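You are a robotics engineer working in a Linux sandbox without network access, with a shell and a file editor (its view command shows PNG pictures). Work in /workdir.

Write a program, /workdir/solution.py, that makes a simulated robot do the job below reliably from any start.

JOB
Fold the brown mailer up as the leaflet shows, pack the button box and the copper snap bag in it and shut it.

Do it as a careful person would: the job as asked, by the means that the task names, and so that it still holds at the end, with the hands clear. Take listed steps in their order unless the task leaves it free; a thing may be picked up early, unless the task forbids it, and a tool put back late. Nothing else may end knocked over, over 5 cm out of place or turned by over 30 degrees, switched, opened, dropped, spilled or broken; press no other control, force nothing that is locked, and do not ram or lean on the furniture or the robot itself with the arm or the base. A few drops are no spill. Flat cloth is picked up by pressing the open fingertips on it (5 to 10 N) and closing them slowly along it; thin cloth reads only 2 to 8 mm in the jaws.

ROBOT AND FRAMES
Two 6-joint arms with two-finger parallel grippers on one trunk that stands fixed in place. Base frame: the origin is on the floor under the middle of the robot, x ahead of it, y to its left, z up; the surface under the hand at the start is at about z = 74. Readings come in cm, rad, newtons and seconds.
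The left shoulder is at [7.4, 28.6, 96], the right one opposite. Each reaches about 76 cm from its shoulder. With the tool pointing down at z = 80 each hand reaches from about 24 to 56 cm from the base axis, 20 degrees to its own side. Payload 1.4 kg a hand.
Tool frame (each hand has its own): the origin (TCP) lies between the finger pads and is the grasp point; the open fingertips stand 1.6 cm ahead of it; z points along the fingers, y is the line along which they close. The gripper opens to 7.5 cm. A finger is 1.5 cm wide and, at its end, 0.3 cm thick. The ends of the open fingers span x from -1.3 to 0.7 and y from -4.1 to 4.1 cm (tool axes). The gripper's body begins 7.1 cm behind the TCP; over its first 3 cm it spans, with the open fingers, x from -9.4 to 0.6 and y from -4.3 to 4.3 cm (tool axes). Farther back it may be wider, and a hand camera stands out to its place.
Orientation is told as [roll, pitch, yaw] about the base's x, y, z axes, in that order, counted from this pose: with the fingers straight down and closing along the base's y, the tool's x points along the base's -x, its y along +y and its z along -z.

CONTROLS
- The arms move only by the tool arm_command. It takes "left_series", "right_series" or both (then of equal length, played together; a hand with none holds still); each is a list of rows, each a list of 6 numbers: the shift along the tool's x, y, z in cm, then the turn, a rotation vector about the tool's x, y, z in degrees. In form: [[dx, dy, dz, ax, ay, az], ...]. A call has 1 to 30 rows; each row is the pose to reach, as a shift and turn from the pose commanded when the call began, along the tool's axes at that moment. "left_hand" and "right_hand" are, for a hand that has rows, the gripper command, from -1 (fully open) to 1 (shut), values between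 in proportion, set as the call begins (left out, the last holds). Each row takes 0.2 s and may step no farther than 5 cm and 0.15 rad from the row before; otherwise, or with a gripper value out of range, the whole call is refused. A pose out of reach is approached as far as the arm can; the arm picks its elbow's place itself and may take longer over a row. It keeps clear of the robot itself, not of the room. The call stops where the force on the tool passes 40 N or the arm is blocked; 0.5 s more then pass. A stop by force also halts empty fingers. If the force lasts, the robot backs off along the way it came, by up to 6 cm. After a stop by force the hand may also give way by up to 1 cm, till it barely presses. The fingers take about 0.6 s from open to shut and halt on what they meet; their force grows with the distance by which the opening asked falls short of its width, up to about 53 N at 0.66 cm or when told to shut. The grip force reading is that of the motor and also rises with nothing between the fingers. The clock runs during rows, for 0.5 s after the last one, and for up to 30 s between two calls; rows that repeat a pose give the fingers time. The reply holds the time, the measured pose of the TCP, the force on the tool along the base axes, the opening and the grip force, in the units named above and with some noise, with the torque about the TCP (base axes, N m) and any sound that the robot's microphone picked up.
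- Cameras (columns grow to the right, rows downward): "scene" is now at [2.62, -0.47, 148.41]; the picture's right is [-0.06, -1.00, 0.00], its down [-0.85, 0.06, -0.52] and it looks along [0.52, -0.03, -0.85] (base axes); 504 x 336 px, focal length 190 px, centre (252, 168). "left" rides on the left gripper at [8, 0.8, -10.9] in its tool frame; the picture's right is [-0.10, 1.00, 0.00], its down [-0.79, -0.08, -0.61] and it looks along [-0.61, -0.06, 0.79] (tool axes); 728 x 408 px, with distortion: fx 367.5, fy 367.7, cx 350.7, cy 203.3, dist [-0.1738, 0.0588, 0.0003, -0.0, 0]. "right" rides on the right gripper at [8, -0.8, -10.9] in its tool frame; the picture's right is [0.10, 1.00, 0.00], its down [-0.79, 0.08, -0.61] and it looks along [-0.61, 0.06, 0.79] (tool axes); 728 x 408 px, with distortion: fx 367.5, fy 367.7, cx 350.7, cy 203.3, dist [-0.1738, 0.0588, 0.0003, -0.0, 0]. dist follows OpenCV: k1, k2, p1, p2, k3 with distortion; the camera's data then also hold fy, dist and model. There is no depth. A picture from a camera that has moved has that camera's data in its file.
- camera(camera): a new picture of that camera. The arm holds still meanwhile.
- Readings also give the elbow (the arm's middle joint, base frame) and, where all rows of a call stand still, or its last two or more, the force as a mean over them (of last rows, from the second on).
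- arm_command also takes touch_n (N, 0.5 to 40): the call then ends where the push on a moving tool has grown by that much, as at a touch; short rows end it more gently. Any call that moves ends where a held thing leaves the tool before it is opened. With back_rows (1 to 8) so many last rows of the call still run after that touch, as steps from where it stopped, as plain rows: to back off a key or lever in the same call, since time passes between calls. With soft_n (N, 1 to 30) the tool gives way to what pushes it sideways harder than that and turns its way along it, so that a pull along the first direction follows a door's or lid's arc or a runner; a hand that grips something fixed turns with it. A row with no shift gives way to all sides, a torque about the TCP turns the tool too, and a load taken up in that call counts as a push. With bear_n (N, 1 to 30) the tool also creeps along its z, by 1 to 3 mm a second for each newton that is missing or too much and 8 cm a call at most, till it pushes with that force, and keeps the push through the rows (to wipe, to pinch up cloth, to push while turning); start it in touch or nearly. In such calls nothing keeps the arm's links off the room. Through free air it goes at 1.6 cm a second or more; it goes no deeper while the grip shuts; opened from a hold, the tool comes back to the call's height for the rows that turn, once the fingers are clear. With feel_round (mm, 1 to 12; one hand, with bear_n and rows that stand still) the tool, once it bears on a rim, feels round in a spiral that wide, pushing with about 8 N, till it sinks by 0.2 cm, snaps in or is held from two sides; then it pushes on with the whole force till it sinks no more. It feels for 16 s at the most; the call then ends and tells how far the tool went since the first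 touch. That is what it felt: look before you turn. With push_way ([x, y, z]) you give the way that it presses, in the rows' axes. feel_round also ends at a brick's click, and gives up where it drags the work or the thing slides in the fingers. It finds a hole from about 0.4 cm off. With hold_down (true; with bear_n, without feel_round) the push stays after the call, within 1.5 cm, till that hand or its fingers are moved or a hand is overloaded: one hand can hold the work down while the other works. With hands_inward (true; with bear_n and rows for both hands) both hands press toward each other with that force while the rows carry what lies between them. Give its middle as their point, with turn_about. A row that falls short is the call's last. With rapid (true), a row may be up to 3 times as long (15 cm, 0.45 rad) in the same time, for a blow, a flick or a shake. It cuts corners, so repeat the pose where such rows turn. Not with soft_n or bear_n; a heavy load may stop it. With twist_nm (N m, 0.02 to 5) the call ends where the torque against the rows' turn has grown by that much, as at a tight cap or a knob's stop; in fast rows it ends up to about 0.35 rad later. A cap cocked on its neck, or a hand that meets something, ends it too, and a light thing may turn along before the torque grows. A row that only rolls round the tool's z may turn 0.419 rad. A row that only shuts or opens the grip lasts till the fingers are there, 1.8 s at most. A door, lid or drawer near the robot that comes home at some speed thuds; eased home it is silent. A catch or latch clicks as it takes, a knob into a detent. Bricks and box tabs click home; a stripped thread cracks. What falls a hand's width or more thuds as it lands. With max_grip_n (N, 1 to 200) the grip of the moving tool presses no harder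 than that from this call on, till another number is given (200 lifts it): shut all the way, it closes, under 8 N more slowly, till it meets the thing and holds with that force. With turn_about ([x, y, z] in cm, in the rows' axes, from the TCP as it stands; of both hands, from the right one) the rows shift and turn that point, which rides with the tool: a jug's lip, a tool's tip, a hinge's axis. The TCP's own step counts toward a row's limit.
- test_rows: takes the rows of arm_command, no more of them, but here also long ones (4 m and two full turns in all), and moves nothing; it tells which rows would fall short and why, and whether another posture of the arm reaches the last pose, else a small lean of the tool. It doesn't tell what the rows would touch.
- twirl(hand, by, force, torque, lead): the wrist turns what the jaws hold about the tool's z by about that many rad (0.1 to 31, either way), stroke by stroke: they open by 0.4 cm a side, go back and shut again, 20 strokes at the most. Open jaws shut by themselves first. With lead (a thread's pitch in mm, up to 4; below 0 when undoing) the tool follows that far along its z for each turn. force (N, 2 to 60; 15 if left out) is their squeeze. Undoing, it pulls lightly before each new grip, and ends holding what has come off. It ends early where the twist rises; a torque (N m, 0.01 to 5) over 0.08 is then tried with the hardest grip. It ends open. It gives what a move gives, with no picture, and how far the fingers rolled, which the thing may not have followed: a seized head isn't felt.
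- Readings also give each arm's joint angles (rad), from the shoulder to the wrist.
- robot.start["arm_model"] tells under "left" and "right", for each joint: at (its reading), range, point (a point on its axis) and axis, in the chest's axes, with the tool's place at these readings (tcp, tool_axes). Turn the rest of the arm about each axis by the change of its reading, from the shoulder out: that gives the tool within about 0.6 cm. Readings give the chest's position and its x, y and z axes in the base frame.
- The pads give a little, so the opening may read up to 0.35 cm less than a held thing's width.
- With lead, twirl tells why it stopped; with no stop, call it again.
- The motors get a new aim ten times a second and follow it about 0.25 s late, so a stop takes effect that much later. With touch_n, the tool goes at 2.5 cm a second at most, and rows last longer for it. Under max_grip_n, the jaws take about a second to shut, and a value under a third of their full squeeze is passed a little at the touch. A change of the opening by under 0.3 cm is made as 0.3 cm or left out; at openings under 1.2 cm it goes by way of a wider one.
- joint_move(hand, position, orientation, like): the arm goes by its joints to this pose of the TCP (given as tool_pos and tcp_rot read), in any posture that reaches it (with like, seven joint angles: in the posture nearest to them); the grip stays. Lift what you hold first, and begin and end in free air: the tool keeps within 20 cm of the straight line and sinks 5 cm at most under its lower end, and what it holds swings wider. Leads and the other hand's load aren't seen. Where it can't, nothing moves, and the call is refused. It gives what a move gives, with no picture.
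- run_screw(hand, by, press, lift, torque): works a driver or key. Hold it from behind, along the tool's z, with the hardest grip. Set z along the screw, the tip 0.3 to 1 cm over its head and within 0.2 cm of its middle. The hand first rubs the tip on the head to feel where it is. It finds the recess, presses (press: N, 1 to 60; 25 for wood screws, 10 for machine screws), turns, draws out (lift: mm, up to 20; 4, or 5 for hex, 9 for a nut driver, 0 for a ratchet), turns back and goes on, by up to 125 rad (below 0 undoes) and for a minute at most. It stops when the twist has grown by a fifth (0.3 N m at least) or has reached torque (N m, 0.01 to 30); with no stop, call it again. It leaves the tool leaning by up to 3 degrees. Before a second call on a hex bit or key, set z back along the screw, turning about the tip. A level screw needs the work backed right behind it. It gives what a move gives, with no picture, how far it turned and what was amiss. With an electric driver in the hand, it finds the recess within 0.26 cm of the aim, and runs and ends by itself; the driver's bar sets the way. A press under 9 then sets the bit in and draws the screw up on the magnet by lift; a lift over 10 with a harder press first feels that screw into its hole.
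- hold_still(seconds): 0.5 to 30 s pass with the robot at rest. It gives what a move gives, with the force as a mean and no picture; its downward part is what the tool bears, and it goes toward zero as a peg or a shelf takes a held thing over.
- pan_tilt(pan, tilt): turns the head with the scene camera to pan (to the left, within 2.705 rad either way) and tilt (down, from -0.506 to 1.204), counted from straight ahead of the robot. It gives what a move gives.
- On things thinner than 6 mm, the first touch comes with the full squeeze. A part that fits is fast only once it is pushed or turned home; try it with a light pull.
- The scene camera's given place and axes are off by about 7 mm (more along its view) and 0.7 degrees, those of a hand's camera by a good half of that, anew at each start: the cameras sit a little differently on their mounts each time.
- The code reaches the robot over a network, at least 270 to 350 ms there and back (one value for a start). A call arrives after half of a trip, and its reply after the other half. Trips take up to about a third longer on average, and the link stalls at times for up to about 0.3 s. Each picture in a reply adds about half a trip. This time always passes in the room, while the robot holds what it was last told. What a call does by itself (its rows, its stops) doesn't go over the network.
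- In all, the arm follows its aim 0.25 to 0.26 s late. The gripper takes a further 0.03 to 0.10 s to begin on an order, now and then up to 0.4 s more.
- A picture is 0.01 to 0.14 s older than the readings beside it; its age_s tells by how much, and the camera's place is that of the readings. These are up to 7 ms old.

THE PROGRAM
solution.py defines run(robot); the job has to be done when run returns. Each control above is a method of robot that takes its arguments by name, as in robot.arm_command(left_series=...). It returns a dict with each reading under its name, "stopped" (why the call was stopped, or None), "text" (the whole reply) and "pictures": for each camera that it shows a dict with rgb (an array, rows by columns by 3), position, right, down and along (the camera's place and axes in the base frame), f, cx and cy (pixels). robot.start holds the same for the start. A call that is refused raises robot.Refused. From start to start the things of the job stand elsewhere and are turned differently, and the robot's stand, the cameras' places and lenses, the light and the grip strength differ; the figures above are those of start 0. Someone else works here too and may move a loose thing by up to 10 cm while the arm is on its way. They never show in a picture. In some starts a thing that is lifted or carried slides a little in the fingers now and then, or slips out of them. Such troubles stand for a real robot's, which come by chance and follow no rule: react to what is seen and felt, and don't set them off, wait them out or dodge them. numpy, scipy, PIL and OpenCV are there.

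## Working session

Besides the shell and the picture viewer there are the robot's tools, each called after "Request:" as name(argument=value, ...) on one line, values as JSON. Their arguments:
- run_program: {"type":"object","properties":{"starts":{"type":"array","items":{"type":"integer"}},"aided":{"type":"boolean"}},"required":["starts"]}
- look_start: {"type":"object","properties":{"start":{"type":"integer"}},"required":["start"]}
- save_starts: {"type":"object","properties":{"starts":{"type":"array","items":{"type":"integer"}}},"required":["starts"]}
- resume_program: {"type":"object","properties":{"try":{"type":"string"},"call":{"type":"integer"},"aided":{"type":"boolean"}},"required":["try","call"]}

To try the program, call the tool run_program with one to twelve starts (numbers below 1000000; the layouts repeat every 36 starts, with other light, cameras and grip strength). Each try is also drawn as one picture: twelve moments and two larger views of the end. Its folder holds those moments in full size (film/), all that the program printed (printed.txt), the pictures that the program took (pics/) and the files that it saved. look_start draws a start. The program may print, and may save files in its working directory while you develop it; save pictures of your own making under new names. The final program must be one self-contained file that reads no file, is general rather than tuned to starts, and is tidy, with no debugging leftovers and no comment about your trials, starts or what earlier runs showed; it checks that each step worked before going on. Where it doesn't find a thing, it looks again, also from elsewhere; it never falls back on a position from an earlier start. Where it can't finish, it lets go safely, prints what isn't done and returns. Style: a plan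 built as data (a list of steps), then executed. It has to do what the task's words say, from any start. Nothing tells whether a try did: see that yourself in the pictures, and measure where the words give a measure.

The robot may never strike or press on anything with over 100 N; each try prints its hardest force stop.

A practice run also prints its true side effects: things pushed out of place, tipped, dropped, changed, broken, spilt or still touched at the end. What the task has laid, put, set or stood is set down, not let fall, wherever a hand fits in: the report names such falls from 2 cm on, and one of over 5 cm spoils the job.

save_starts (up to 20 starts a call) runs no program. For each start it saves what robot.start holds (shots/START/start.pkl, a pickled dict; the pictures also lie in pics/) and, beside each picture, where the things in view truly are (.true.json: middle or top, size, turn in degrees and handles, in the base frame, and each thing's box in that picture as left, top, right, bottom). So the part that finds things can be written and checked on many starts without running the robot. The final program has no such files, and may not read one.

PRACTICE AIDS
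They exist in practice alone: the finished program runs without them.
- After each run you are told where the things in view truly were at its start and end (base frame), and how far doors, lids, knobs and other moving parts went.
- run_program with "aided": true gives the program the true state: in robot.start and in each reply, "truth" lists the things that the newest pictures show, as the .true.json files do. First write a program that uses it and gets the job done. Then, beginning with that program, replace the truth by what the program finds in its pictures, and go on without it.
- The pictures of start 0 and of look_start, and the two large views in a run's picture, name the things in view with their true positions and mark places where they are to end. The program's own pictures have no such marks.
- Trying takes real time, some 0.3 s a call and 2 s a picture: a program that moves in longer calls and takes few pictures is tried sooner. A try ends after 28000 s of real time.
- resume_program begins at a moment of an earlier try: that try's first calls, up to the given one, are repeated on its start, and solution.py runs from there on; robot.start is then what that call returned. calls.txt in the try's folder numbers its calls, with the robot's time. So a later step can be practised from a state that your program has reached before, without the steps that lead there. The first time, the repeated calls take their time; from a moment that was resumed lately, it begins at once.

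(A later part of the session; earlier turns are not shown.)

```bash
cd /workdir && cat src/a_geom.py src/b_arm.py src/c_mailer.py
```

```text
"""Fold a roll-end mailer from its flat blank, pack two things in it and shut it.

Lengths are in cm, angles in degrees (joint angles in rad), forces in N.  The mailer's frame has its
origin on the table under the middle of the bottom, u along the front wall and v towards the lid.
The arms are soft, so every move is an Aim: a true tool pose and the wrench to be exerted there.
"""
import contextlib
import itertools
import re
from collections import namedtuple

import cv2
import numpy as np
from scipy.linalg import block_diag
from scipy.ndimage import distance_transform_edt, gaussian_filter, map_coordinates
from scipy.spatial import cKDTree
from scipy.spatial.transform import Rotation

TABLE = 74.0
HANDS = ('left', 'right')
SIDE = {'left': -1, 'right': 1}
OTHER = {'left': 'right', 'right': 'left'}
X, Y, UP = np.eye(3)


class Trouble(Exception):
    """A move or a check went wrong."""


# ---------------------------------------------------------------------------------------- geometry

def sind(a):
    return np.sin(np.radians(a))


def cosd(a):
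    return np.cos(np.radians(a))


def wrap(a):
    return (a + 180) % 360 - 180


def unit(v):
    return np.asarray(v, float) / np.linalg.norm(v)


def cross(a, b):
    return np.array([a[1] * b[2] - a[2] * b[1], a[2] * b[0] - a[0] * b[2], a[0] * b[1] - a[1] * b[0]])


def polar(a):
    return np.array([cosd(a), sind(a)])


def rot(axis, a):
    x, y, z = unit(axis)
    K = np.array([[0, -z, y], [z, 0, -x], [-y, x, 0]])
    return np.eye(3) + sind(a) * K + (1 - cosd(a)) * K @ K


def pose(point, R=np.eye(3)):
    T = np.eye(4)
    T[:3, :3], T[:3, 3] = R, point
    return T


def on_table(x, y, yaw):
    return pose([x, y, TABLE], rot(UP, yaw))


def about(point, axis, a):
    """Turn by a about a line."""
    R = rot(axis, a)
    return pose(point - R @ point, R)


def inverse(T):
    return pose(-T[:3, :3].T @ T[:3, 3], T[:3, :3].T)


def apply(T, points):
    return np.asarray(points, float) @ T[:3, :3].T + T[:3, 3]


def frame(z, x):
    """Axes with this z and with x as near to the given x as can be."""
    z = unit(z)
    x = unit(x - z * np.dot(x, z))
    return np.column_stack([x, cross(z, x), z])


def twist(v):
    return pose(v[:3], Rotation.from_rotvec(v[3:6], degrees=True).as_matrix())


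def untwist(T):
    return np.r_[T[:3, 3], Rotation.from_matrix(T[:3, :3]).as_rotvec(degrees=True)]


def yaw_of(T):
    return np.degrees(np.arctan2(T[1, 0], T[0, 0]))


def inside(polygon, points):
    a, b = polygon[None], np.roll(polygon, -1, 0)[None]
    x, y = points[:, :1], points[:, 1:2]
    crossing = a[..., 0] + (y - a[..., 1]) * (b[..., 0] - a[..., 0]) / (b[..., 1] - a[..., 1] + 1e-12)
    return (((a[..., 1] > y) != (b[..., 1] > y)) & (x < crossing)).sum(1) % 2 == 1


def grid(*axes):
    return np.stack(np.meshgrid(*axes, indexing='ij'), -1).reshape(-1, len(axes))


# ----------------------------------------------------------------------------------------- the arm

TOOL_DOWN = np.diag([-1., 1., -1.])
UPPER_ARM, FOREARM, ELBOW_BEND, WRIST_LINK = 26.4, 25.224, 0.2402, 7.4
WRIST_TO_TCP = np.array([4.4, 0, 16.63])
FINGERTIP = 1.6
JOINT_RANGE = np.array([[-2.583, 2.583], [-1.536, 2.059], [0.25, 3.054],
                        [-1.536, 1.536], [-1.536, 1.536], [-2.059, 2.059]])
STIFFNESS = np.array([1.3, 1.3, 1.3, 0.19, 0.19, 0.18])     # N m a degree, in the motors' control
SAG = np.array([0, 0.04, 0.03, 0.7, 0.65, 0])               # degrees a N m, unseen by the readings
PLAY = np.array([0.17, 0.04, 0, 0.02, 0.07, 0.05])          # degrees, unseen by the readings
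FRICTION = np.array([0.29, 0.82, 0.55, 0.45, 0.38, 0.47])   # degrees by which a moving joint trails


def arm_base(hand):
    return np.array([6., -30. * SIDE[hand], 96.])


def chain(hand, q):
    """Points on the six joint axes, the axes and the tool's pose."""
    ahead = np.array([np.cos(q[0]), np.sin(q[0]), 0])
    across = np.array([-ahead[1], ahead[0], 0])
    upper, fore, link = (np.sin(a) * ahead + np.cos(a) * UP
                         for a in (q[1], q[1] + q[2] - ELBOW_BEND, q[1] + q[2] + q[3]))
    points = np.cumsum([arm_base(hand), 2 * ahead, UPPER_ARM * upper, FOREARM * fore,
                        WRIST_LINK * link, 0 * UP], axis=0)
    z = link * np.cos(q[4]) + across * np.sin(q[4])
    x0 = cross(across, link)
    x = x0 * np.cos(q[5]) + cross(z, x0) * np.sin(q[5])
    R = np.column_stack([x, cross(z, x), z])
    return points, np.array([UP, across, across, across, -x0, z]), pose(points[4] + R @ WRIST_TO_TCP, R)


def forward(hand, q):
    return chain(hand, q)[2]


def joints_for(hand, T):
    """Joint angles for a tool pose, and by how many degrees they keep from their limits."""
    x, z = T[:3, 0], T[:3, 2]
    wrist = T[:3, 3] - T[:3, :3] @ WRIST_TO_TCP - arm_base(hand)
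    yaw = np.arctan2(wrist[1], wrist[0])
    ahead = np.array([np.cos(yaw), np.sin(yaw), 0])
    across = np.array([-ahead[1], ahead[0], 0])
    link = unit(z - across * (z @ across))
    out, up = (wrist - WRIST_LINK * link) @ ahead - 2, (wrist - WRIST_LINK * link)[2]
    span = np.hypot(out, up)
    bend = np.arccos(np.clip((span**2 - UPPER_ARM**2 - FOREARM**2) / (2 * UPPER_ARM * FOREARM), -1, 1))
    shoulder = np.arctan2(out, up) - np.arctan2(FOREARM * np.sin(bend), UPPER_ARM + FOREARM * np.cos(bend))
    pitch = np.arctan2(link @ ahead, link[2]) % (2 * np.pi) - shoulder - bend - ELBOW_BEND
    x0 = cross(across, link)
    q = np.array([yaw, shoulder, bend + ELBOW_BEND, pitch, np.arcsin(np.clip(z @ across, -1, 1)),
                  np.arctan2(cross(x0, x) @ z, x0 @ x)])
    margin = np.degrees(np.minimum(q - JOINT_RANGE[:, 0], JOINT_RANGE[:, 1] - q)).min()
    return q, min(margin, 8 * (UPPER_ARM + FOREARM - span))


def joint_torques(hand, q, wrench):
    """N m at the joints for a wrench (N, N cm) at the TCP."""
    points, axes, T = chain(hand, q)
    return (np.cross(axes, T[:3, 3] - points) @ wrench[:3] + axes @ wrench[3:]) / 100


def weight_torques(hand, q):
    points, axes, T = chain(hand, q)
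    middles = np.array([points[0], points[1:3].mean(0), points[2:4].mean(0), points[3:5].mean(0),
                        points[4], apply(T, [-3, 0, -10])])
    masses = np.array([0, 1.2, 1.0, 0.4, 0.4, 0.8])
    beyond = np.cumsum(masses[::-1])[::-1, None]
    levers = np.cumsum((masses[:, None] * middles)[::-1], axis=0)[::-1] - beyond * points
    return 0.0981 * (levers[:, 0] * axes[:, 1] - levers[:, 1] * axes[:, 0])


def true_pose(hand, q, way, errors):
    """Where the tool truly is at these readings; errors: six joint offsets and a twist of the stand."""
    bent = q + np.radians(errors[:6] + SAG * weight_torques(hand, q) - PLAY * way)
    return pose([35, 0, TABLE]) @ twist(errors[6:12]) @ pose([-35, 0, -TABLE]) @ forward(hand, bent)


def joint_path(hand, start, end, step):
    a, b = joints_for(hand, start)[0], joints_for(hand, end)[0]
    count = int(np.abs(b - a).max() / step) + 1
    return [forward(hand, a + (b - a) * k / count) for k in range(1, count)] + [end]


def rod(a, b, radius, rings):
    a, b = np.asarray(a, float), np.asarray(b, float)
    R = frame(b - a, np.eye(3)[np.abs(b - a).argmin()])
    ring = radius * polar(np.arange(0, 360, 36)).T @ R[:, :2].T
    return np.vstack([a + (b - a) * t + ring for t in np.linspace(0, 1, rings)])


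FINGER = np.array([(x, y, FINGERTIP - d) for d in np.linspace(0, 8.1, 8)
                   for x in np.linspace(0.7, -0.65 - 0.87 * d, 2 + int(d / 1.5))
                   for y in (0, np.interp(d, [0, 4.5, 7.5], [0.3, 1.2, 2.5]))])
RAIL = grid(np.linspace(-9.4, 0.6, 6), np.linspace(-4.3, 4.3, 5), [-7.1, -9.3])
GRIPPER_MOTOR = rod([-4.4, 0, -10], [-4.4, 0, -19.5], 3, 5)
CAMERA_ARM = np.vstack([rod([-1, 0, -12.6], [7, 0, -12.4], 0.7, 4), rod([8, 0, -11], [9.4, 0, -12.9], 1.8, 2)])


def arm_parts(hand, T, gap):
    """Points on the skin of an arm: one array for each convex part, the two fingers first."""
    points, axes, _ = chain(hand, joints_for(hand, T)[0])
    tool = [(FINGER + [0, gap / 2, 0]) * [1, s, 1] for s in (1, -1)]
    tool += [RAIL, GRIPPER_MOTOR, CAMERA_ARM - [0, 0.8 * SIDE[hand], 0]]
    return [apply(T, part) for part in tool] + [
        rod(points[4] + 4 * axes[4], points[4] + 9.5 * axes[4], 3, 3),
        rod(points[3] - 3.5 * axes[3], points[3] + 3.5 * axes[3], 3.2, 3),
        rod(points[3], points[2], 3.5, 8), rod(points[2], points[1], 4.5, 4)]


def arm_points(hand, T, gap):
    return np.vstack(arm_parts(hand, T, gap))


def reach_margin(hand, T):
    """How far, in degrees or the like, a pose keeps from the joints' limits and from the trunk."""
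    camera, wrist = apply(T, [[8.7, 0, -12], -WRIST_TO_TCP])
    trunk = min(max(camera[0] - 19.5, camera[2] - 91), T[0, 3] - 24, wrist[0] - 22)
    return min(joints_for(hand, T)[1], 5 * trunk)


class Aim:
    """A true tool pose, and the wrench (N, N cm about the TCP) that the tool is to exert there."""
    __array_ufunc__ = None

    def __init__(self, T, wrench=np.zeros(6)):
        self.T, self.wrench = T, wrench

    def __rmatmul__(self, M):
        return Aim(M @ self.T, (self.wrench.reshape(2, 3) @ M[:3, :3].T).ravel())

    def back(self, distance):
        """The same pose drawn back along the fingers, in free air."""
        return Aim(self.T @ pose([0, 0, -distance]))

    def up(self, height):
        return Aim(pose(height * UP) @ self.T)

    def steps_to(self, end, shift, turn):
        move = untwist(inverse(self.T) @ end.T)
        length = np.linalg.norm(move[:3]) + np.linalg.norm(end.wrench[:3] - self.wrench[:3]) / 4
        return max(1, int(np.ceil(max(length / shift, np.linalg.norm(move[3:]) / turn) - 1e-6)))

    def towards(self, end, count):
        move = untwist(inverse(self.T) @ end.T)
        return [Aim(self.T @ twist(move * k), self.wrench * (1 - k) + end.wrench * k)
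                for k in np.arange(1, count + 1) / count]


def in_step(starts, paths, shift, turn):
    """Short steps along the hands' paths, as many for one hand as for the other."""
    steps = {hand: [starts[hand]] for hand in paths}
    for k in range(max(map(len, paths.values()))):
        ends = {hand: path[min(k, len(path) - 1)] for hand, path in paths.items()}
        count = max(steps[hand][-1].steps_to(end, shift, turn) for hand, end in ends.items())
        for hand, end in ends.items():
            steps[hand] += steps[hand][-1].towards(end, count)
    return {hand: path[1:] for hand, path in steps.items()}


def tip_aim(point, z, x, offset=0., force=(0, 0, 0)):
    """Aim that brings the fingertip which lies at offset along the tool's y to a point."""
    R = frame(z, x)
    lever = R @ [0, offset, FINGERTIP]
    return Aim(pose(point - lever, R), np.r_[force, cross(lever, force)])


def tip_on(point, z, x, force=(0, 0, 0)):
    """Aim that sets the lowest corner of the shut fingers on a level surface."""
    R = frame(z, x)
    return tip_aim(point + UP * (0.65 * abs(R[2, 0]) + 0.17 * abs(R[2, 1])), z, x, 0, force)


def sighting(hand, target, lean, pitch, roll, distance):
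    """Aim from which a hand's camera sees a point just above the fingers."""
    R = rot(X, SIDE[hand] * lean) @ rot(Y, -pitch) @ TOOL_DOWN @ rot(UP, SIDE[hand] * roll)
    return Aim(pose(target - R @ (distance * np.array([-sind(24), 0, cosd(24)]) + [8, 0, -10.9]), R))


PARKED = {hand: Aim(pose([27, -38 * s, 97], rot(UP, -20 * s) @ rot(Y, -20) @ TOOL_DOWN))
          for hand, s in SIDE.items()}
# -------------------------------------------------------------------------------------- the mailer

CARD = 0.3
HALF_LENGTH, HALF_WIDTH = 8.83, 5.17
FRONT_EDGE, LID_CREASE, TUCK_CREASE, TUCK_EDGE = 11.21, 11.27, 21.2, 26.75
EAR_CREASE, WING_CREASE = 8.47, 7.73
LID_HINGE = np.array([0, 5.2, 6.25])
LID_DEPTH = TUCK_CREASE - LID_CREASE


def arc(u, v, radius, start, end):
    return [tuple([u, v] + radius * polar(a)) for a in np.linspace(start, end, 5)]


def make_panels():
    """Name: parent, a point on the crease, the way across the crease, outline on the flat blank."""
    panels = {
        'bottom': (None, (0, 0), (0, 1), [(-8.83, -5.17), (8.83, -5.17), (8.83, 5.17), (-8.83, 5.17)]),
        'front': ('bottom', (0, -5.17), (0, -1), [(-8.5, -5.17), (-8.5, -11.21), *arc(0, -11.21, 1.12, 180, 0),
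                                                  (8.5, -11.21), (8.5, -5.17)]),
        'back': ('bottom', (0, 5.17), (0, 1), [(-8.5, 5.17), (8.5, 5.17), (8.5, 11.3), (-8.5, 11.3)]),
        'lid': ('back', (0, 11.27), (0, 1), [(-7.73, 11.27), (7.73, 11.27), (7.73, 21.2), (-7.73, 21.2)]),
        'tuck': ('lid', (0, 21.2), (0, 1), [(7.29, 21.2), *arc(5.09, 24.55, 2.2, 0, 90),
                                            *arc(-5.09, 24.55, 2.2, 90, 180), (-7.29, 21.2)])}
    paired = {
        'outer': ('bottom', [(8.83, -5.33), (14.93, -5.33), (14.93, 5.33), (8.83, 5.33)]),
        'top': ('outer', [(14.93, -5.33), (15.6, -5.33), (15.6, 5.33), (14.93, 5.33)]),
        'inner': ('top', [(15.6, -4.94), (21.59, -4.65), (21.59, 4.65), (15.6, 4.94)]),
        'back ear': ('back', [(8.47, 5.6), (12.9, 5.6), (13.25, 5.95), (13.25, 9.6), (10.7, 11.02), (8.47, 11.19)]),
        'front ear': ('front', [(8.47, -11.09), (10.7, -10.94), (13.23, -9.5), (13.23, -5.92), (12.9, -5.57),
                                (8.47, -5.57)]),
        'wing': ('lid', [(7.73, 11.6), (8.7, 11.8), (9.6, 12.15), (10.5, 12.8), (11.3, 13.6), (12.2, 14.77),
                         (12.95, 16.0), (12.95, 18.97), (7.73, 20.83)])}
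    for hand, s in SIDE.items():
        for name, (parent, outline) in paired.items():
            parent = f'{hand} {parent}' if parent in paired else parent
            panels[f'{hand} {name}'] = (parent, (s * outline[0][0], 0), (s, 0), [(s * u, v) for u, v in outline][::s])
    return panels


PANELS = make_panels()
NAMES = list(PANELS)
PARENT = [-1] + [NAMES.index(PANELS[name][0]) for name in NAMES[1:]]
CARRIES = np.linalg.inv(np.eye(len(NAMES)) - np.equal.outer(range(len(NAMES)), PARENT)) > 0.5
CREASE_POINT = np.array([[*p[1], 0.] for p in PANELS.values()])
CREASE_AXIS = np.array([[p[2][1], -p[2][0], 0.] for p in PANELS.values()])
OUTLINES = [np.array(p[3]) for p in PANELS.values()]


def panel_frames(folds):
    """Frames that take points of the flat blank to the folded mailer; folds: name -> angle."""
    frames = [pose([0, 0, CARD / 2])]
    for i in range(1, len(NAMES)):
        frames.append(frames[PARENT[i]] @ about(CREASE_POINT[i], CREASE_AXIS[i], folds.get(NAMES[i], 0)))
    return np.array(frames)


def place_points(frames, owners, points):
    return np.einsum('nij,nj->ni', frames[owners, :3, :3], points) + frames[owners, :3, 3]


def make_skin():
    points = grid(np.arange(-21.5, 22, 0.6), np.arange(-11.1, 27, 0.6), [0.])
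    found = [np.flatnonzero(inside(outline, points)) for outline in OUTLINES]
    return np.repeat(np.arange(len(NAMES)), [len(k) for k in found]), points[np.concatenate(found)]


SKIN_OWNER, SKIN = make_skin()


def mailer_points(M, folds):
    return apply(M, place_points(panel_frames(folds), SKIN_OWNER, SKIN))
```

```bash
cd /workdir && cat src/d_hands.py src/e_vision.py
```

```text
# --------------------------------------------------------------------------------------- the hands

class Hands:
    """Leads the two tools along Aims, given what is known of the errors in their readings."""

    def __init__(self, robot):
        self.robot, self.reply, self.clicks, self.adrift = robot, robot.start, 0, set()
        self.errors = {hand: np.zeros(12) for hand in HANDS}
        self.way = {hand: np.zeros(6) for hand in HANDS}
        self.command = {hand: self.read(hand) for hand in HANDS}
        self.goal = {hand: Aim(self.true(hand)) for hand in HANDS}

    def call(self, control, **arguments):
        try:
            reply = getattr(self.robot, control)(**arguments)
        except self.robot.Refused as refusal:
            raise Trouble(f'{control} was refused: {refusal}')
        if 'left_tool_pos' in reply:
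            self.reply = reply
        self.clicks += 'click' in reply['text']
        return reply

    def wait(self, seconds):
        self.call('hold_still', seconds=seconds)

    def gap(self, hand):
        return self.reply[f'{hand}_finger_gap']

    def read(self, hand):
        R = Rotation.from_euler('xyz', self.reply[f'{hand}_tcp_rot']).as_matrix() @ TOOL_DOWN
        return pose(self.reply[f'{hand}_tool_pos'], R)

    def true(self, hand):
        q = joints_for(hand, self.read(hand))[0]
        lag = np.degrees(joints_for(hand, self.command[hand])[0] - q)
        load = STIFFNESS * (lag - np.clip(lag, -FRICTION, FRICTION))
        return true_pose(hand, q - np.radians(SAG * load), self.way[hand], self.errors[hand])

    def joints(self, hand, aim):
        """Joint angles to ask for, so that the tool comes to the aim and exerts its wrench."""
        T = aim.T
        for _ in range(3):
            T = T @ inverse(true_pose(hand, joints_for(hand, T)[0], 0, self.errors[hand])) @ aim.T
        q = joints_for(hand, T)[0]
        return q + np.radians((1 / STIFFNESS + SAG) * joint_torques(hand, q, aim.wrench))

    def swing_to(self, hand, T):
        """Go by the robot's own joint move, which needs no knowledge of the last command."""
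        turn = Rotation.from_matrix(T[:3, :3] @ TOOL_DOWN).as_euler('xyz')
        self.call('joint_move', hand=hand, position=T[:3, 3].tolist(), orientation=turn.tolist())
        self.command[hand] = T
        self.goal[hand] = Aim(self.true(hand))
        self.adrift.discard(hand)

    def move(self, paths, gaps=None, shift=1.5, turn=5.7, **options):
        """Go through the Aims of one hand or both; False if a held thing left the tool on the way."""
        commands = {}
        for hand, aims in in_step(self.goal, paths, shift, turn).items():
            last, commands[hand] = self.joints(hand, self.goal[hand]), []
            for aim in aims:
                q = self.joints(hand, aim)
                self.way[hand], last = np.clip(self.way[hand] + np.degrees(q - last) / 0.15, -1, 1), q
                q = np.clip(q + np.radians((FRICTION + PLAY) * self.way[hand]), *(JOINT_RANGE + [0.01, -0.01]).T)
                commands[hand].append(Aim(forward(hand, q)))
            self.goal[hand] = aims[-1]
        options.update({f'{hand}_hand': float(np.clip(1 - gap / 3.75, -1, 1)) for hand, gap in (gaps or {}).items()})
        stop = self.play(commands, options)
        if stop:
            self.goal = {hand: Aim(self.true(hand)) for hand in HANDS}
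        if stop and 'held thing' not in stop:
            raise Trouble(stop)
        return not stop

    def play(self, rows, options):
        """Send commanded poses, and go on after a jolt or two; gives the reason if it had to stop."""
        jolts = 0
        while any(rows.values()):
            rows = in_step({hand: Aim(T) for hand, T in self.command.items()}, rows, 4.9, 8.5)
            series = {f'{hand}_series': [untwist(inverse(self.command[hand]) @ row.T).tolist() for row in path[:30]]
                      for hand, path in rows.items()}
            reply = self.call('arm_command', **series, **options)
            stop = reply['stopped']
            self.adrift |= {hand for hand in rows if f'{hand} hand out of reach' in reply['text']}
            if not stop:
                self.command.update({hand: path[:30][-1].T for hand, path in rows.items()})
                rows = {hand: path[30:] for hand, path in rows.items()}
                if max(map(float, re.findall(r'short by ([\d.]+) cm', reply['text'])), default=0) > 2.5:
                    self.command.update({hand: self.read(hand) for hand in self.adrift})
                    return 'a pose was out of reach'
                continue
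            row, jolts = re.search(r'row (\d+)', stop), jolts + 1
            rows = {hand: rows[hand][int(row[1]) - 1:] if row and hand in rows else [Aim(T)]
                    for hand, T in self.command.items()}
            self.command = {hand: self.read(hand) for hand in HANDS}
            if jolts > 2 or not row or 'force' not in stop:
                return stop
            back = in_step({hand: Aim(T) for hand, T in self.command.items()},
                           {hand: path[:1] for hand, path in rows.items()}, 1.2, 3)
            rows = {hand: back[hand] + path[1:] for hand, path in rows.items()}


# ---------------------------------------------------------------------------------------- pictures

def make_marks():
    """Points along the panels' edges and round the two slots: owner, point, way out of the card."""
    slots = [np.array([(8 * s, -1.1), (8 * s, 1.1), (8.41 * s, 1.1), (8.41 * s, -1.1)][::s]) for s in (1, -1)]
    owners, points, outward = [], [], []
    for owner, loop in [*enumerate(OUTLINES), *((0, slot) for slot in slots)]:
        for a, b in zip(loop, np.roll(loop, -1, 0)):
            count = max(1, round(np.linalg.norm(b - a) / 0.5))
            owners += [owner] * count
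            points += [[*(a + (b - a) * (k + 0.5) / count), 0] for k in range(count)]
            outward += [cross([*unit(b - a), 0], UP)] * count
    return np.array(owners), np.array(points), np.array(outward)


MARK_OWNER, MARKS, MARK_OUT = make_marks()
CORNER_OWNER = np.repeat(np.arange(len(NAMES)), [len(outline) for outline in OUTLINES])
CORNERS = np.pad(np.vstack(OUTLINES), [(0, 0), (0, 1)])
MARK_IN_SLOT = (MARK_OWNER == 0) & (np.abs(MARKS[:, :2]) < [8.6, 2]).all(1)


def first_panel(frames, eye, points):
    """The panel that the ray to each point meets first (-1: none), and at what share of the way."""
    found, share = np.full(len(points), -1), np.full(len(points), np.inf)
    for i, F in enumerate(frames):
        start, rays = (eye - F[:3, 3]) @ F[:3, :3], (points - eye) @ F[:3, :3]
        t = (np.sign(start[2]) * CARD / 2 - start[2]) / (rays[:, 2] + 1e-12)
        hits = start[:2] + t[:, None] * rays[:, :2]
        k = np.flatnonzero((t > 0) & (t < share) & (hits > OUTLINES[i].min(0)).all(1)
                           & (hits < OUTLINES[i].max(0)).all(1))
        k = k[inside(OUTLINES[i], hits[k])]
        found[k], share[k] = i, t[k]
    return found, share


def camera_pose(picture):
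    return pose(picture['position'], frame(picture['along'], np.asarray(picture['right'])))


class Sheet:
    """A level grid over the table, on which pictures are laid out as if seen from above."""

    def __init__(self, middle, half, scale, height=0.):
        self.corner, self.scale, self.z = np.asarray(middle[:2]) - half, scale, TABLE + height
        self.shape = tuple((2 * scale * np.broadcast_to(half, 2)).astype(int) + 1)
        self.points = self.at(grid(*map(np.arange, self.shape)))

    def at(self, cells):
        return np.c_[self.corner + np.atleast_2d(cells) / self.scale, np.full(len(np.atleast_2d(cells)), self.z)]

    def shadow(self, eye, frames):
        """The mailer's panels as cast on the sheet from an eye."""
        mask = np.zeros(self.shape, np.float32)
        for F, outline in zip(frames, OUTLINES):
            rays = outline @ F[:3, :2].T + F[:3, 3] - eye
            cast = eye[:2] + rays[:, :2] * (self.z - eye[2]) / rays[:, 2:]
            cv2.fillPoly(mask, [((cast - self.corner)[:, ::-1] * self.scale * 16).astype(np.int32)], 1, shift=4)
        return mask


class View:
    """A picture.  Hue, the log of green over red, is low on the table, higher on card, highest on grey.

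    Of the two tones, which shade hardly changes, one is higher on wood than on card, the other on grey.
    """

    def __init__(self, camera, picture):
        self.camera, self.given = camera, camera_pose(picture)
        self.focal = np.array([picture['f'], picture.get('fy', picture['f'])])
        self.centre, self.distortion = np.array([picture['cx'], picture['cy']]), picture.get('dist', (0, 0))
        rgb = picture['rgb'].astype(np.float32) + 5
        red, green, blue = np.moveaxis(rgb, 2, 0)
        red[:] = np.where(red > 254, np.maximum(red, green * (green / blue)**0.65), red)    # mend burnt-out red
        rgb = gaussian_filter(rgb, (0.7, 0.7, 0))
        soft = np.log(gaussian_filter(rgb, (0.8, 0.8, 0)))
        self.light, self.hue, self.blue = np.log(rgb[..., 1]), soft[..., 1] - soft[..., 0], soft[..., 2] - soft[..., 0]
        self.free = np.pad(np.ones(np.array(self.hue.shape) - 4, np.float32), 2)
        self.tones = np.stack([self.blue - 3.2 * self.hue + 0.09 * soft[..., 1], self.hue - 0.06 * soft[..., 1]])
        self.C, self.table_hue, self.card = self.given, None, None

    def project(self, points):
        seen = (points - self.C[:3, 3]) @ self.C[:3, :3]
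        flat = seen[:, :2] / np.maximum(seen[:, 2:], 0.01)
        flat /= np.maximum(1, np.linalg.norm(flat, axis=1, keepdims=True) / 2)
        r2 = (flat**2).sum(1, keepdims=True)
        return flat * (1 + self.distortion[0] * r2 + self.distortion[1] * r2**2) * self.focal + self.centre

    @staticmethod
    def sample(image, pixels):
        return map_coordinates(image, [pixels[..., 1], pixels[..., 0]], order=1)

    def hide(self, parts):
        """Leave out what these convex parts of the arms cover."""
        for part in parts:
            part = part[(part - self.C[:3, 3]) @ self.C[:3, 2] > 2]
            if len(part) > 2:
                hull = cv2.convexHull(self.project(part).astype(np.int32))
                cv2.fillConvexPoly(self.free, hull, 0)
                cv2.polylines(self.free, [hull], True, 0, 7 if self.camera == 'scene' else 25)

    def lay(self, sheet, *images):
        pixels = self.project(sheet.points)
        return [self.sample(image, pixels).reshape(sheet.shape) for image in images]

    def learn_colours(self, middle):
        """Split the brown round a point into table and card; gives the table's hue and the card's tones."""
        hue, blue, free, *tones = self.lay(Sheet(middle, 30, 2), self.hue, self.blue, self.free, *self.tones)
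        brown = (free > 0.5) & (blue < -0.25) & (hue > -0.55) & (hue < -0.06)
        if brown.sum() < 200:
            raise Trouble('the table is not in view')
        table, card = np.percentile(hue[brown], [10, 90])
        for _ in range(4):
            table, card = (np.median(hue[brown & (s * (hue - (table + card) / 2) >= 0)]) for s in (-1, 1))
        return table, np.array([np.median(tone[brown & (np.abs(hue - card) < 0.02)]) for tone in tones])

    def use_colours(self, table_hue, card_tones):
        """Mark the card with 1, other things with -1 and the arms with 0."""
        wood, grey = self.tones - card_tones[:, None, None]
        self.table_hue = table_hue
        self.card = np.clip(np.minimum(0.12 - np.abs(wood), 0.07 - grey) / 0.04, -1, 1) * self.free

    def cover(self, frames):
        """By how many square cm the card within the mailer's outline outweighs other things."""
        corners = (self.project(place_points(frames, CORNER_OWNER, CORNERS)) * 16).astype(np.int32)
        mask = np.zeros(self.card.shape, np.uint8)
        for i in range(len(NAMES)):
            cv2.fillPoly(mask, [corners[CORNER_OWNER == i]], 1, shift=4)
        scale = np.linalg.norm(frames[0, :3, 3] - self.C[:3, 3]) / self.focal[0]
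        return cv2.mean(self.card, mask)[0] * cv2.countNonZero(mask) * scale**2

    def seek(self, M, folds, reach, turns, pull=0.):
        """The pose near M at which the mailer's outline covers most card, and the share covered."""
        frames, small, large = panel_frames(folds), Sheet(M[:3, 3], 40, 2), Sheet(M[:3, 3], 40 + reach, 2)
        card, free = self.lay(large, self.card, self.free)
        shifts = Sheet([0, 0], reach, 2).points * [1, 1, 0]
        best = -np.inf
        for turn in turns:
            turned = M @ pose(0 * UP, rot(UP, turn))
            shadow = small.shadow(self.C[:3, 3], turned @ frames)
            scores = cv2.matchTemplate(card, shadow, cv2.TM_CCORR).ravel()
            scores -= pull * ((shifts**2).sum(1) + turn**2 / 9)
            k = scores.argmax()
            if scores[k] > best:
                seen = cv2.matchTemplate(free, shadow, cv2.TM_CCORR).ravel()[k]
                best, result = scores[k], (pose(shifts[k]) @ turned, scores[k] / max(seen, shadow.sum() / 3))
        return result

    def edges(self, frames, among=slice(None)):
        """The marks that should show: owner, point, pixel, normal in the picture, whether card is behind."""
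        eye = self.C[:3, 3]
        facing = np.einsum('ij,ij->i', frames[:, :3, 2], eye - frames[:, :3, 3])
        k = np.arange(len(MARKS))[among]
        local = MARKS[k] + np.outer(np.sign(facing[MARK_OWNER[k]]), UP) * CARD / 2
        points = place_points(frames, MARK_OWNER[k], local)
        pixels = self.project(points)
        ok = (self.sample(self.free, pixels) > 0.5) & (
            np.abs(facing[MARK_OWNER[k]]) > 0.17 * np.linalg.norm(points - eye, axis=1))
        k, local, points, pixels = k[ok], local[ok], points[ok], pixels[ok]
        owners = MARK_OWNER[k]
        out, up = np.einsum('nij,nj->ni', frames[owners, :3, :3], MARK_OUT[k]), frames[owners, :3, 2]
        along = self.project(points + 0.05 * np.cross(up, out)) - pixels
        normals = along[:, ::-1] * [1, -1] / np.linalg.norm(along, axis=1, keepdims=True)
        spread = ((self.project(points + 0.05 * out) - pixels) * normals).sum(1, keepdims=True) / 0.05
        normals *= np.sign(spread)
        aside = out * np.clip(2.5 / np.abs(spread), 0.2, 2)
        front = first_panel(frames, eye, points - aside)[0]
        behind, share = first_panel(frames, eye, points + aside)
        alike = np.abs(np.einsum('ij,ij->i', up, frames[behind, :3, 2])) > 0.9
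        ok = (front == owners) & (first_panel(frames, eye, points - 0.1 * out)[0] == owners) & np.where(
            MARK_IN_SLOT[k], np.abs(spread[:, 0]) > 7, (behind < 0) | ((share > 0.97) & ~alike))
        return owners[ok], local[ok], pixels[ok], normals[ok], ((behind >= 0) & ~MARK_IN_SLOT[k])[ok]

    def contrast(self, pixels, normals, on_card):
        """How much like an edge of the card the picture is at these pixels."""
        step = self.sample(self.light, pixels - normals) - self.sample(self.light, pixels + normals)
        inner, outer = (self.sample(self.card, pixels + k * normals) for k in (-2.5, 2.5))
        tint = np.abs(self.sample(self.tones[0], pixels - normals) - self.sample(self.tones[0], pixels + normals))
        ok = (inner > -0.5) & (on_card | (outer < inner - 0.3))
        return ok * (self.sample(self.free, pixels) > 0.5) * (np.abs(step) + np.where(on_card, 0, tint))

    def match(self, frames, reach):
        """Marks with an edge within reach (cm): owner, point, pixel of the edge, normal, reach in pixels."""
        owners, local, pixels, normals, on_card = self.edges(frames)
        distance = np.linalg.norm(place_points(frames, owners, local) - self.C[:3, 3], axis=1)
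        span = np.maximum(reach * self.focal[0] / distance, 2)
        ticks = np.linspace(-1, 1, 2 * int(span.max(initial=2) * 1.5) + 1)
        offsets = span[:, None] * ticks
        contrast = self.contrast(pixels[:, None] + offsets[..., None] * normals[:, None], normals[:, None],
                                 on_card[:, None])
        before, here, after = contrast[:, :-2], contrast[:, 1:-1], contrast[:, 2:]
        worth = np.minimum(here, 0.2) * (here >= before) * (here >= after) * (1 - ticks[1:-1]**2 / 2)
        k = np.arange(len(owners)), worth.argmax(1)
        between = (before[k] - after[k]) / (before[k] - 2 * here[k] + after[k] - 1e-9) / 2
        offset = offsets[:, 1:-1][k] + np.clip(between, -0.5, 0.5) * span * (ticks[1] - ticks[0])
        ok = worth[k] > 0.03
        self.found, self.expected = ok.sum(), len(ok)
        return owners[ok], local[ok], (pixels + offset[:, None] * normals)[ok], normals[ok], span[ok]


# -------------------------------------------------------------------------- the state of the world

ERRORS = {'left': slice(0, 18), 'right': slice(18, 36), 'scene': slice(36, 42)}
STAND, FOLDS, KNOWN = slice(42, 45), slice(45, 61), 61
FOLD = dict(zip(NAMES[1:], range(FOLDS.start, FOLDS.stop)))
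ROLLED = 75     # a side wall springs back from this angle unless it has clicked home
ARM_SPREAD = [1, 1, 1, 2, 2, 2, 0.8, 0.5, 0.4, 0.4, 0.8, 0.6, 0.25, 0.25, 0.6, 0.2, 0.2, 0.2]
SCENE_SPREAD = [0.7, 0.7, 1.2, 0.7, 0.7, 0.7]
JITTER = np.array([0.06, 0.06, 0.06, 0.12, 0.12, 0.12])


def state_frames(state):
    return on_table(*state[STAND]) @ panel_frames(dict(zip(NAMES[1:], state[FOLDS])))


class Eyes:
    """Fits the mailer's pose and folds, and the errors of the arms and cameras, to pictures."""

    def __init__(self, hands):
        self.hands, self.colours = hands, {}
        self.state = np.zeros(KNOWN)
        self.spread = np.diag(np.square(2 * ARM_SPREAD + SCENE_SPREAD + [1] * 19))
        pictures = hands.robot.start['pictures']
        self.mounts = {hand: inverse(hands.read(hand)) @ camera_pose(pictures[hand]) for hand in HANDS}

    def place(self, view, errors):
        if view.camera == 'scene':
            return view.given @ twist(errors)
        mount = self.mounts[view.camera]
        q = joints_for(view.camera, view.given @ inverse(mount))[0]
        return true_pose(view.camera, q, view.way, errors) @ mount @ twist(errors[12:])

    def take(self, camera):
        view = View(camera, self.hands.call('camera', camera=camera)['pictures'][camera])
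        view.way, view.C = self.hands.way.get(camera), None
        view.C = self.place(view, self.state[ERRORS[camera]])
        for hand in HANDS:
            parts = arm_parts(hand, self.hands.true(hand), self.hands.gap(hand))
            view.hide(parts[:3] if hand == camera else parts)
        if camera in self.colours:
            view.use_colours(*self.colours[camera])
        return view

    def misfit(self, view, state, jitter, matches):
        """Distances of the marks from their edges, and their derivatives by the state and by the jitter."""
        owners, local, pixels, normals, _ = matches
        errors, frames = state[ERRORS[view.camera]], state_frames(state)
        C = self.place(view, errors)
        view.C = C @ twist(jitter)
        points = place_points(frames, owners, local)
        here = view.project(points)
        slope = np.column_stack([((view.project(points + 1e-3 * e) - here) * normals).sum(1) / 1e-3 for e in (X, Y, UP)])
        turning = lambda centre: np.radians(np.cross(points - centre, slope))
        by_jitter = -np.c_[slope @ C[:3, :3], turning(C[:3, 3]) @ C[:3, :3]]
        by_state = np.zeros((len(points), KNOWN))
        by_state[:, ERRORS[view.camera]] = by_jitter @ np.column_stack(
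            [untwist(inverse(C) @ self.place(view, errors + 1e-3 * e)) / 1e-3 for e in np.eye(len(errors))])
        by_state[:, STAND] = np.c_[slope[:, :2], turning(frames[0, :3, 3])[:, 2]]
        for i, F in enumerate(frames[1:], 1):
            by_state[:, FOLDS.start + i - 1] = CARRIES[i, owners] * (
                turning(apply(F, CREASE_POINT[i])) @ F[:3, :3] @ CREASE_AXIS[i])
        return ((here - pixels) * normals).sum(1), by_state, by_jitter

    def fit(self, views, state, spread, reaches, hints=()):
        """The likeliest state, with its spread; hints are first matches for each view."""
        mean = np.r_[state, np.zeros(6 * len(views))]
        known = block_diag(np.linalg.inv(spread), *[np.diag(JITTER**-2)] * len(views))
        x, jitters = mean.copy(), [slice(KNOWN + 6 * k, KNOWN + 6 * k + 6) for k in range(len(views))]
        for reach in [None] * bool(hints) + list(reaches):
            matches = [view.match(state_frames(x), reach) for view in views] if reach else hints
            for _ in range(2):
                curve, slope = known.copy(), known @ (x - mean)
                for view, jitter, match in zip(views, jitters, matches):
                    J = np.zeros((len(match[0]), len(x)))
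                    distance, J[:, :KNOWN], J[:, jitter] = self.misfit(view, x, x[jitter], match)
                    weight = 1 / (1 + (3 * distance / match[-1])**2) / 1.5**2
                    curve += J.T @ (weight[:, None] * J)
                    slope += J.T @ (weight * distance)
                x = x - np.linalg.solve(curve, slope)
            for view, jitter in zip(views, jitters):
                view.C = self.place(view, x[ERRORS[view.camera]]) @ twist(x[jitter])
        return x[:KNOWN], np.linalg.inv(curve)[:KNOWN, :KNOWN]

    def find_blank(self, view):
        """Begin with the flat blank, wherever it lies in the head's view."""
        view.use_colours(*view.learn_colours([45, 0]))
        M, share = view.seek(on_table(45, 0, 0), {}, 30, range(0, 360, 6))
        if share < 0.5:
            raise Trouble('the blank is not to be seen')
        self.state[STAND] = *M[:2, 3], yaw_of(M)
        self.spread[STAND, STAND], self.spread[FOLDS, FOLDS] = np.diag([9, 9, 36]), 0.01 * np.eye(len(NAMES) - 1)
        self.calibrate(view)

    def calibrate(self, view):
        """Learn from one view of the flat blank; False if its edges were not made out."""
        M = on_table(*self.state[STAND])
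        colours = self.colours.get(view.camera) or view.learn_colours(apply(M, [0, 6, 0]))
        view.use_colours(*colours)
        seeming = view.seek(M, {}, 9, range(-12, 13, 2), pull=1)[0]
        owners, local, pixels, normals, _ = view.edges(seeming @ panel_frames({}))
        hint = owners, local, pixels, normals, np.full(len(owners), 200)
        state, spread = self.fit([view], self.state, self.spread, (1.6, 1, 0.6, 0.35, 0.2), [hint])
        if view.found < max(50, 0.55 * view.expected):
            return False
        self.state, self.spread = state, spread
        self.colours[view.camera] = colours
        for hand in HANDS:
            self.hands.errors[hand] = state[ERRORS[hand]]
            self.hands.goal[hand] = Aim(self.hands.true(hand))
        return True

    def climb(self, views, guess, ranges):
        """From a guess, the pose and folds at which the mailer's outline covers most card in all views."""
        def worth(state):
            frames = state_frames(state)
            return sum(view.cover(frames) for view in views) - 0.15 * np.abs(state - guess)[FOLDS].sum()

        state, folds = guess.copy(), dict(zip(NAMES[1:], guess[FOLDS]))
        M = views[0].seek(on_table(*guess[STAND]), folds, 14, range(-24, 25, 3), pull=0.3)[0]
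        state[STAND] = *M[:2, 3], yaw_of(M)
        for size in (1, 0.4):
            scans = [(i, state[i] + size * step * np.arange(-2, 3)) for i, step in enumerate((0.5, 0.5, 1.5), STAND.start)]
            scans += [(i, np.arange(*span, 8) if size == 1 else np.clip(state[i] + np.arange(-9, 10, 3), *span))
                      for i, span in ranges.items()]
            for i, values in scans:
                state = max([state] + [np.where(np.arange(KNOWN) == i, value, state) for value in values], key=worth)
        return state

    def refine(self, views, state, doubts):
        """Fit the edges, leaving the errors as they are known; gives how well it all fits, and the state."""
        for hand in HANDS:
            if state[FOLD[f'{hand} outer']] > ROLLED:
                locked = [FOLD[name] for name in NAMES if name in ('front', 'back') or hand in name and 'wing' not in name]
                state[locked], doubts = 89.5, np.where(np.isin(range(KNOWN), locked), 0.01, doubts)
        spread = block_diag(self.spread[:STAND.start, :STAND.start], np.diag(doubts[STAND.start:]**2))
        cameras = [view.C for view in views]
        fitted = self.fit(views, state, spread, (1, 0.6, 0.35, 0.25))[0]
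        worth = sum(view.cover(state_frames(fitted)) + view.found - 0.7 * view.expected for view in views)
        for view, C in zip(views, cameras):
            view.C = C
        return worth, np.r_[state[:STAND.start], fitted[STAND.start:]]

    def track(self, views, changes):
        """Follow the mailer, views[0] being the head's; changes: name of a fold -> the angle it should have now."""
        hoped, ranges, doubts = self.state.copy(), {}, np.full(KNOWN, 2.)
        for name, angle in changes.items():
            i = FOLD[name]
            hoped[i], doubts[i] = angle, 5
            ranges[i] = min(angle - 10, self.state[i] - 10, 0), max(angle, self.state[i]) + 25
        doubts[[FOLD[f'{hand} top'] for hand in HANDS]] = 0.01
        self.found = [self.refine(views, self.climb(views, guess, ranges), doubts) for guess in (hoped, self.state)[:1 + bool(changes)]]
        self.state = max(self.found, key=lambda option: option[0])[1]
```

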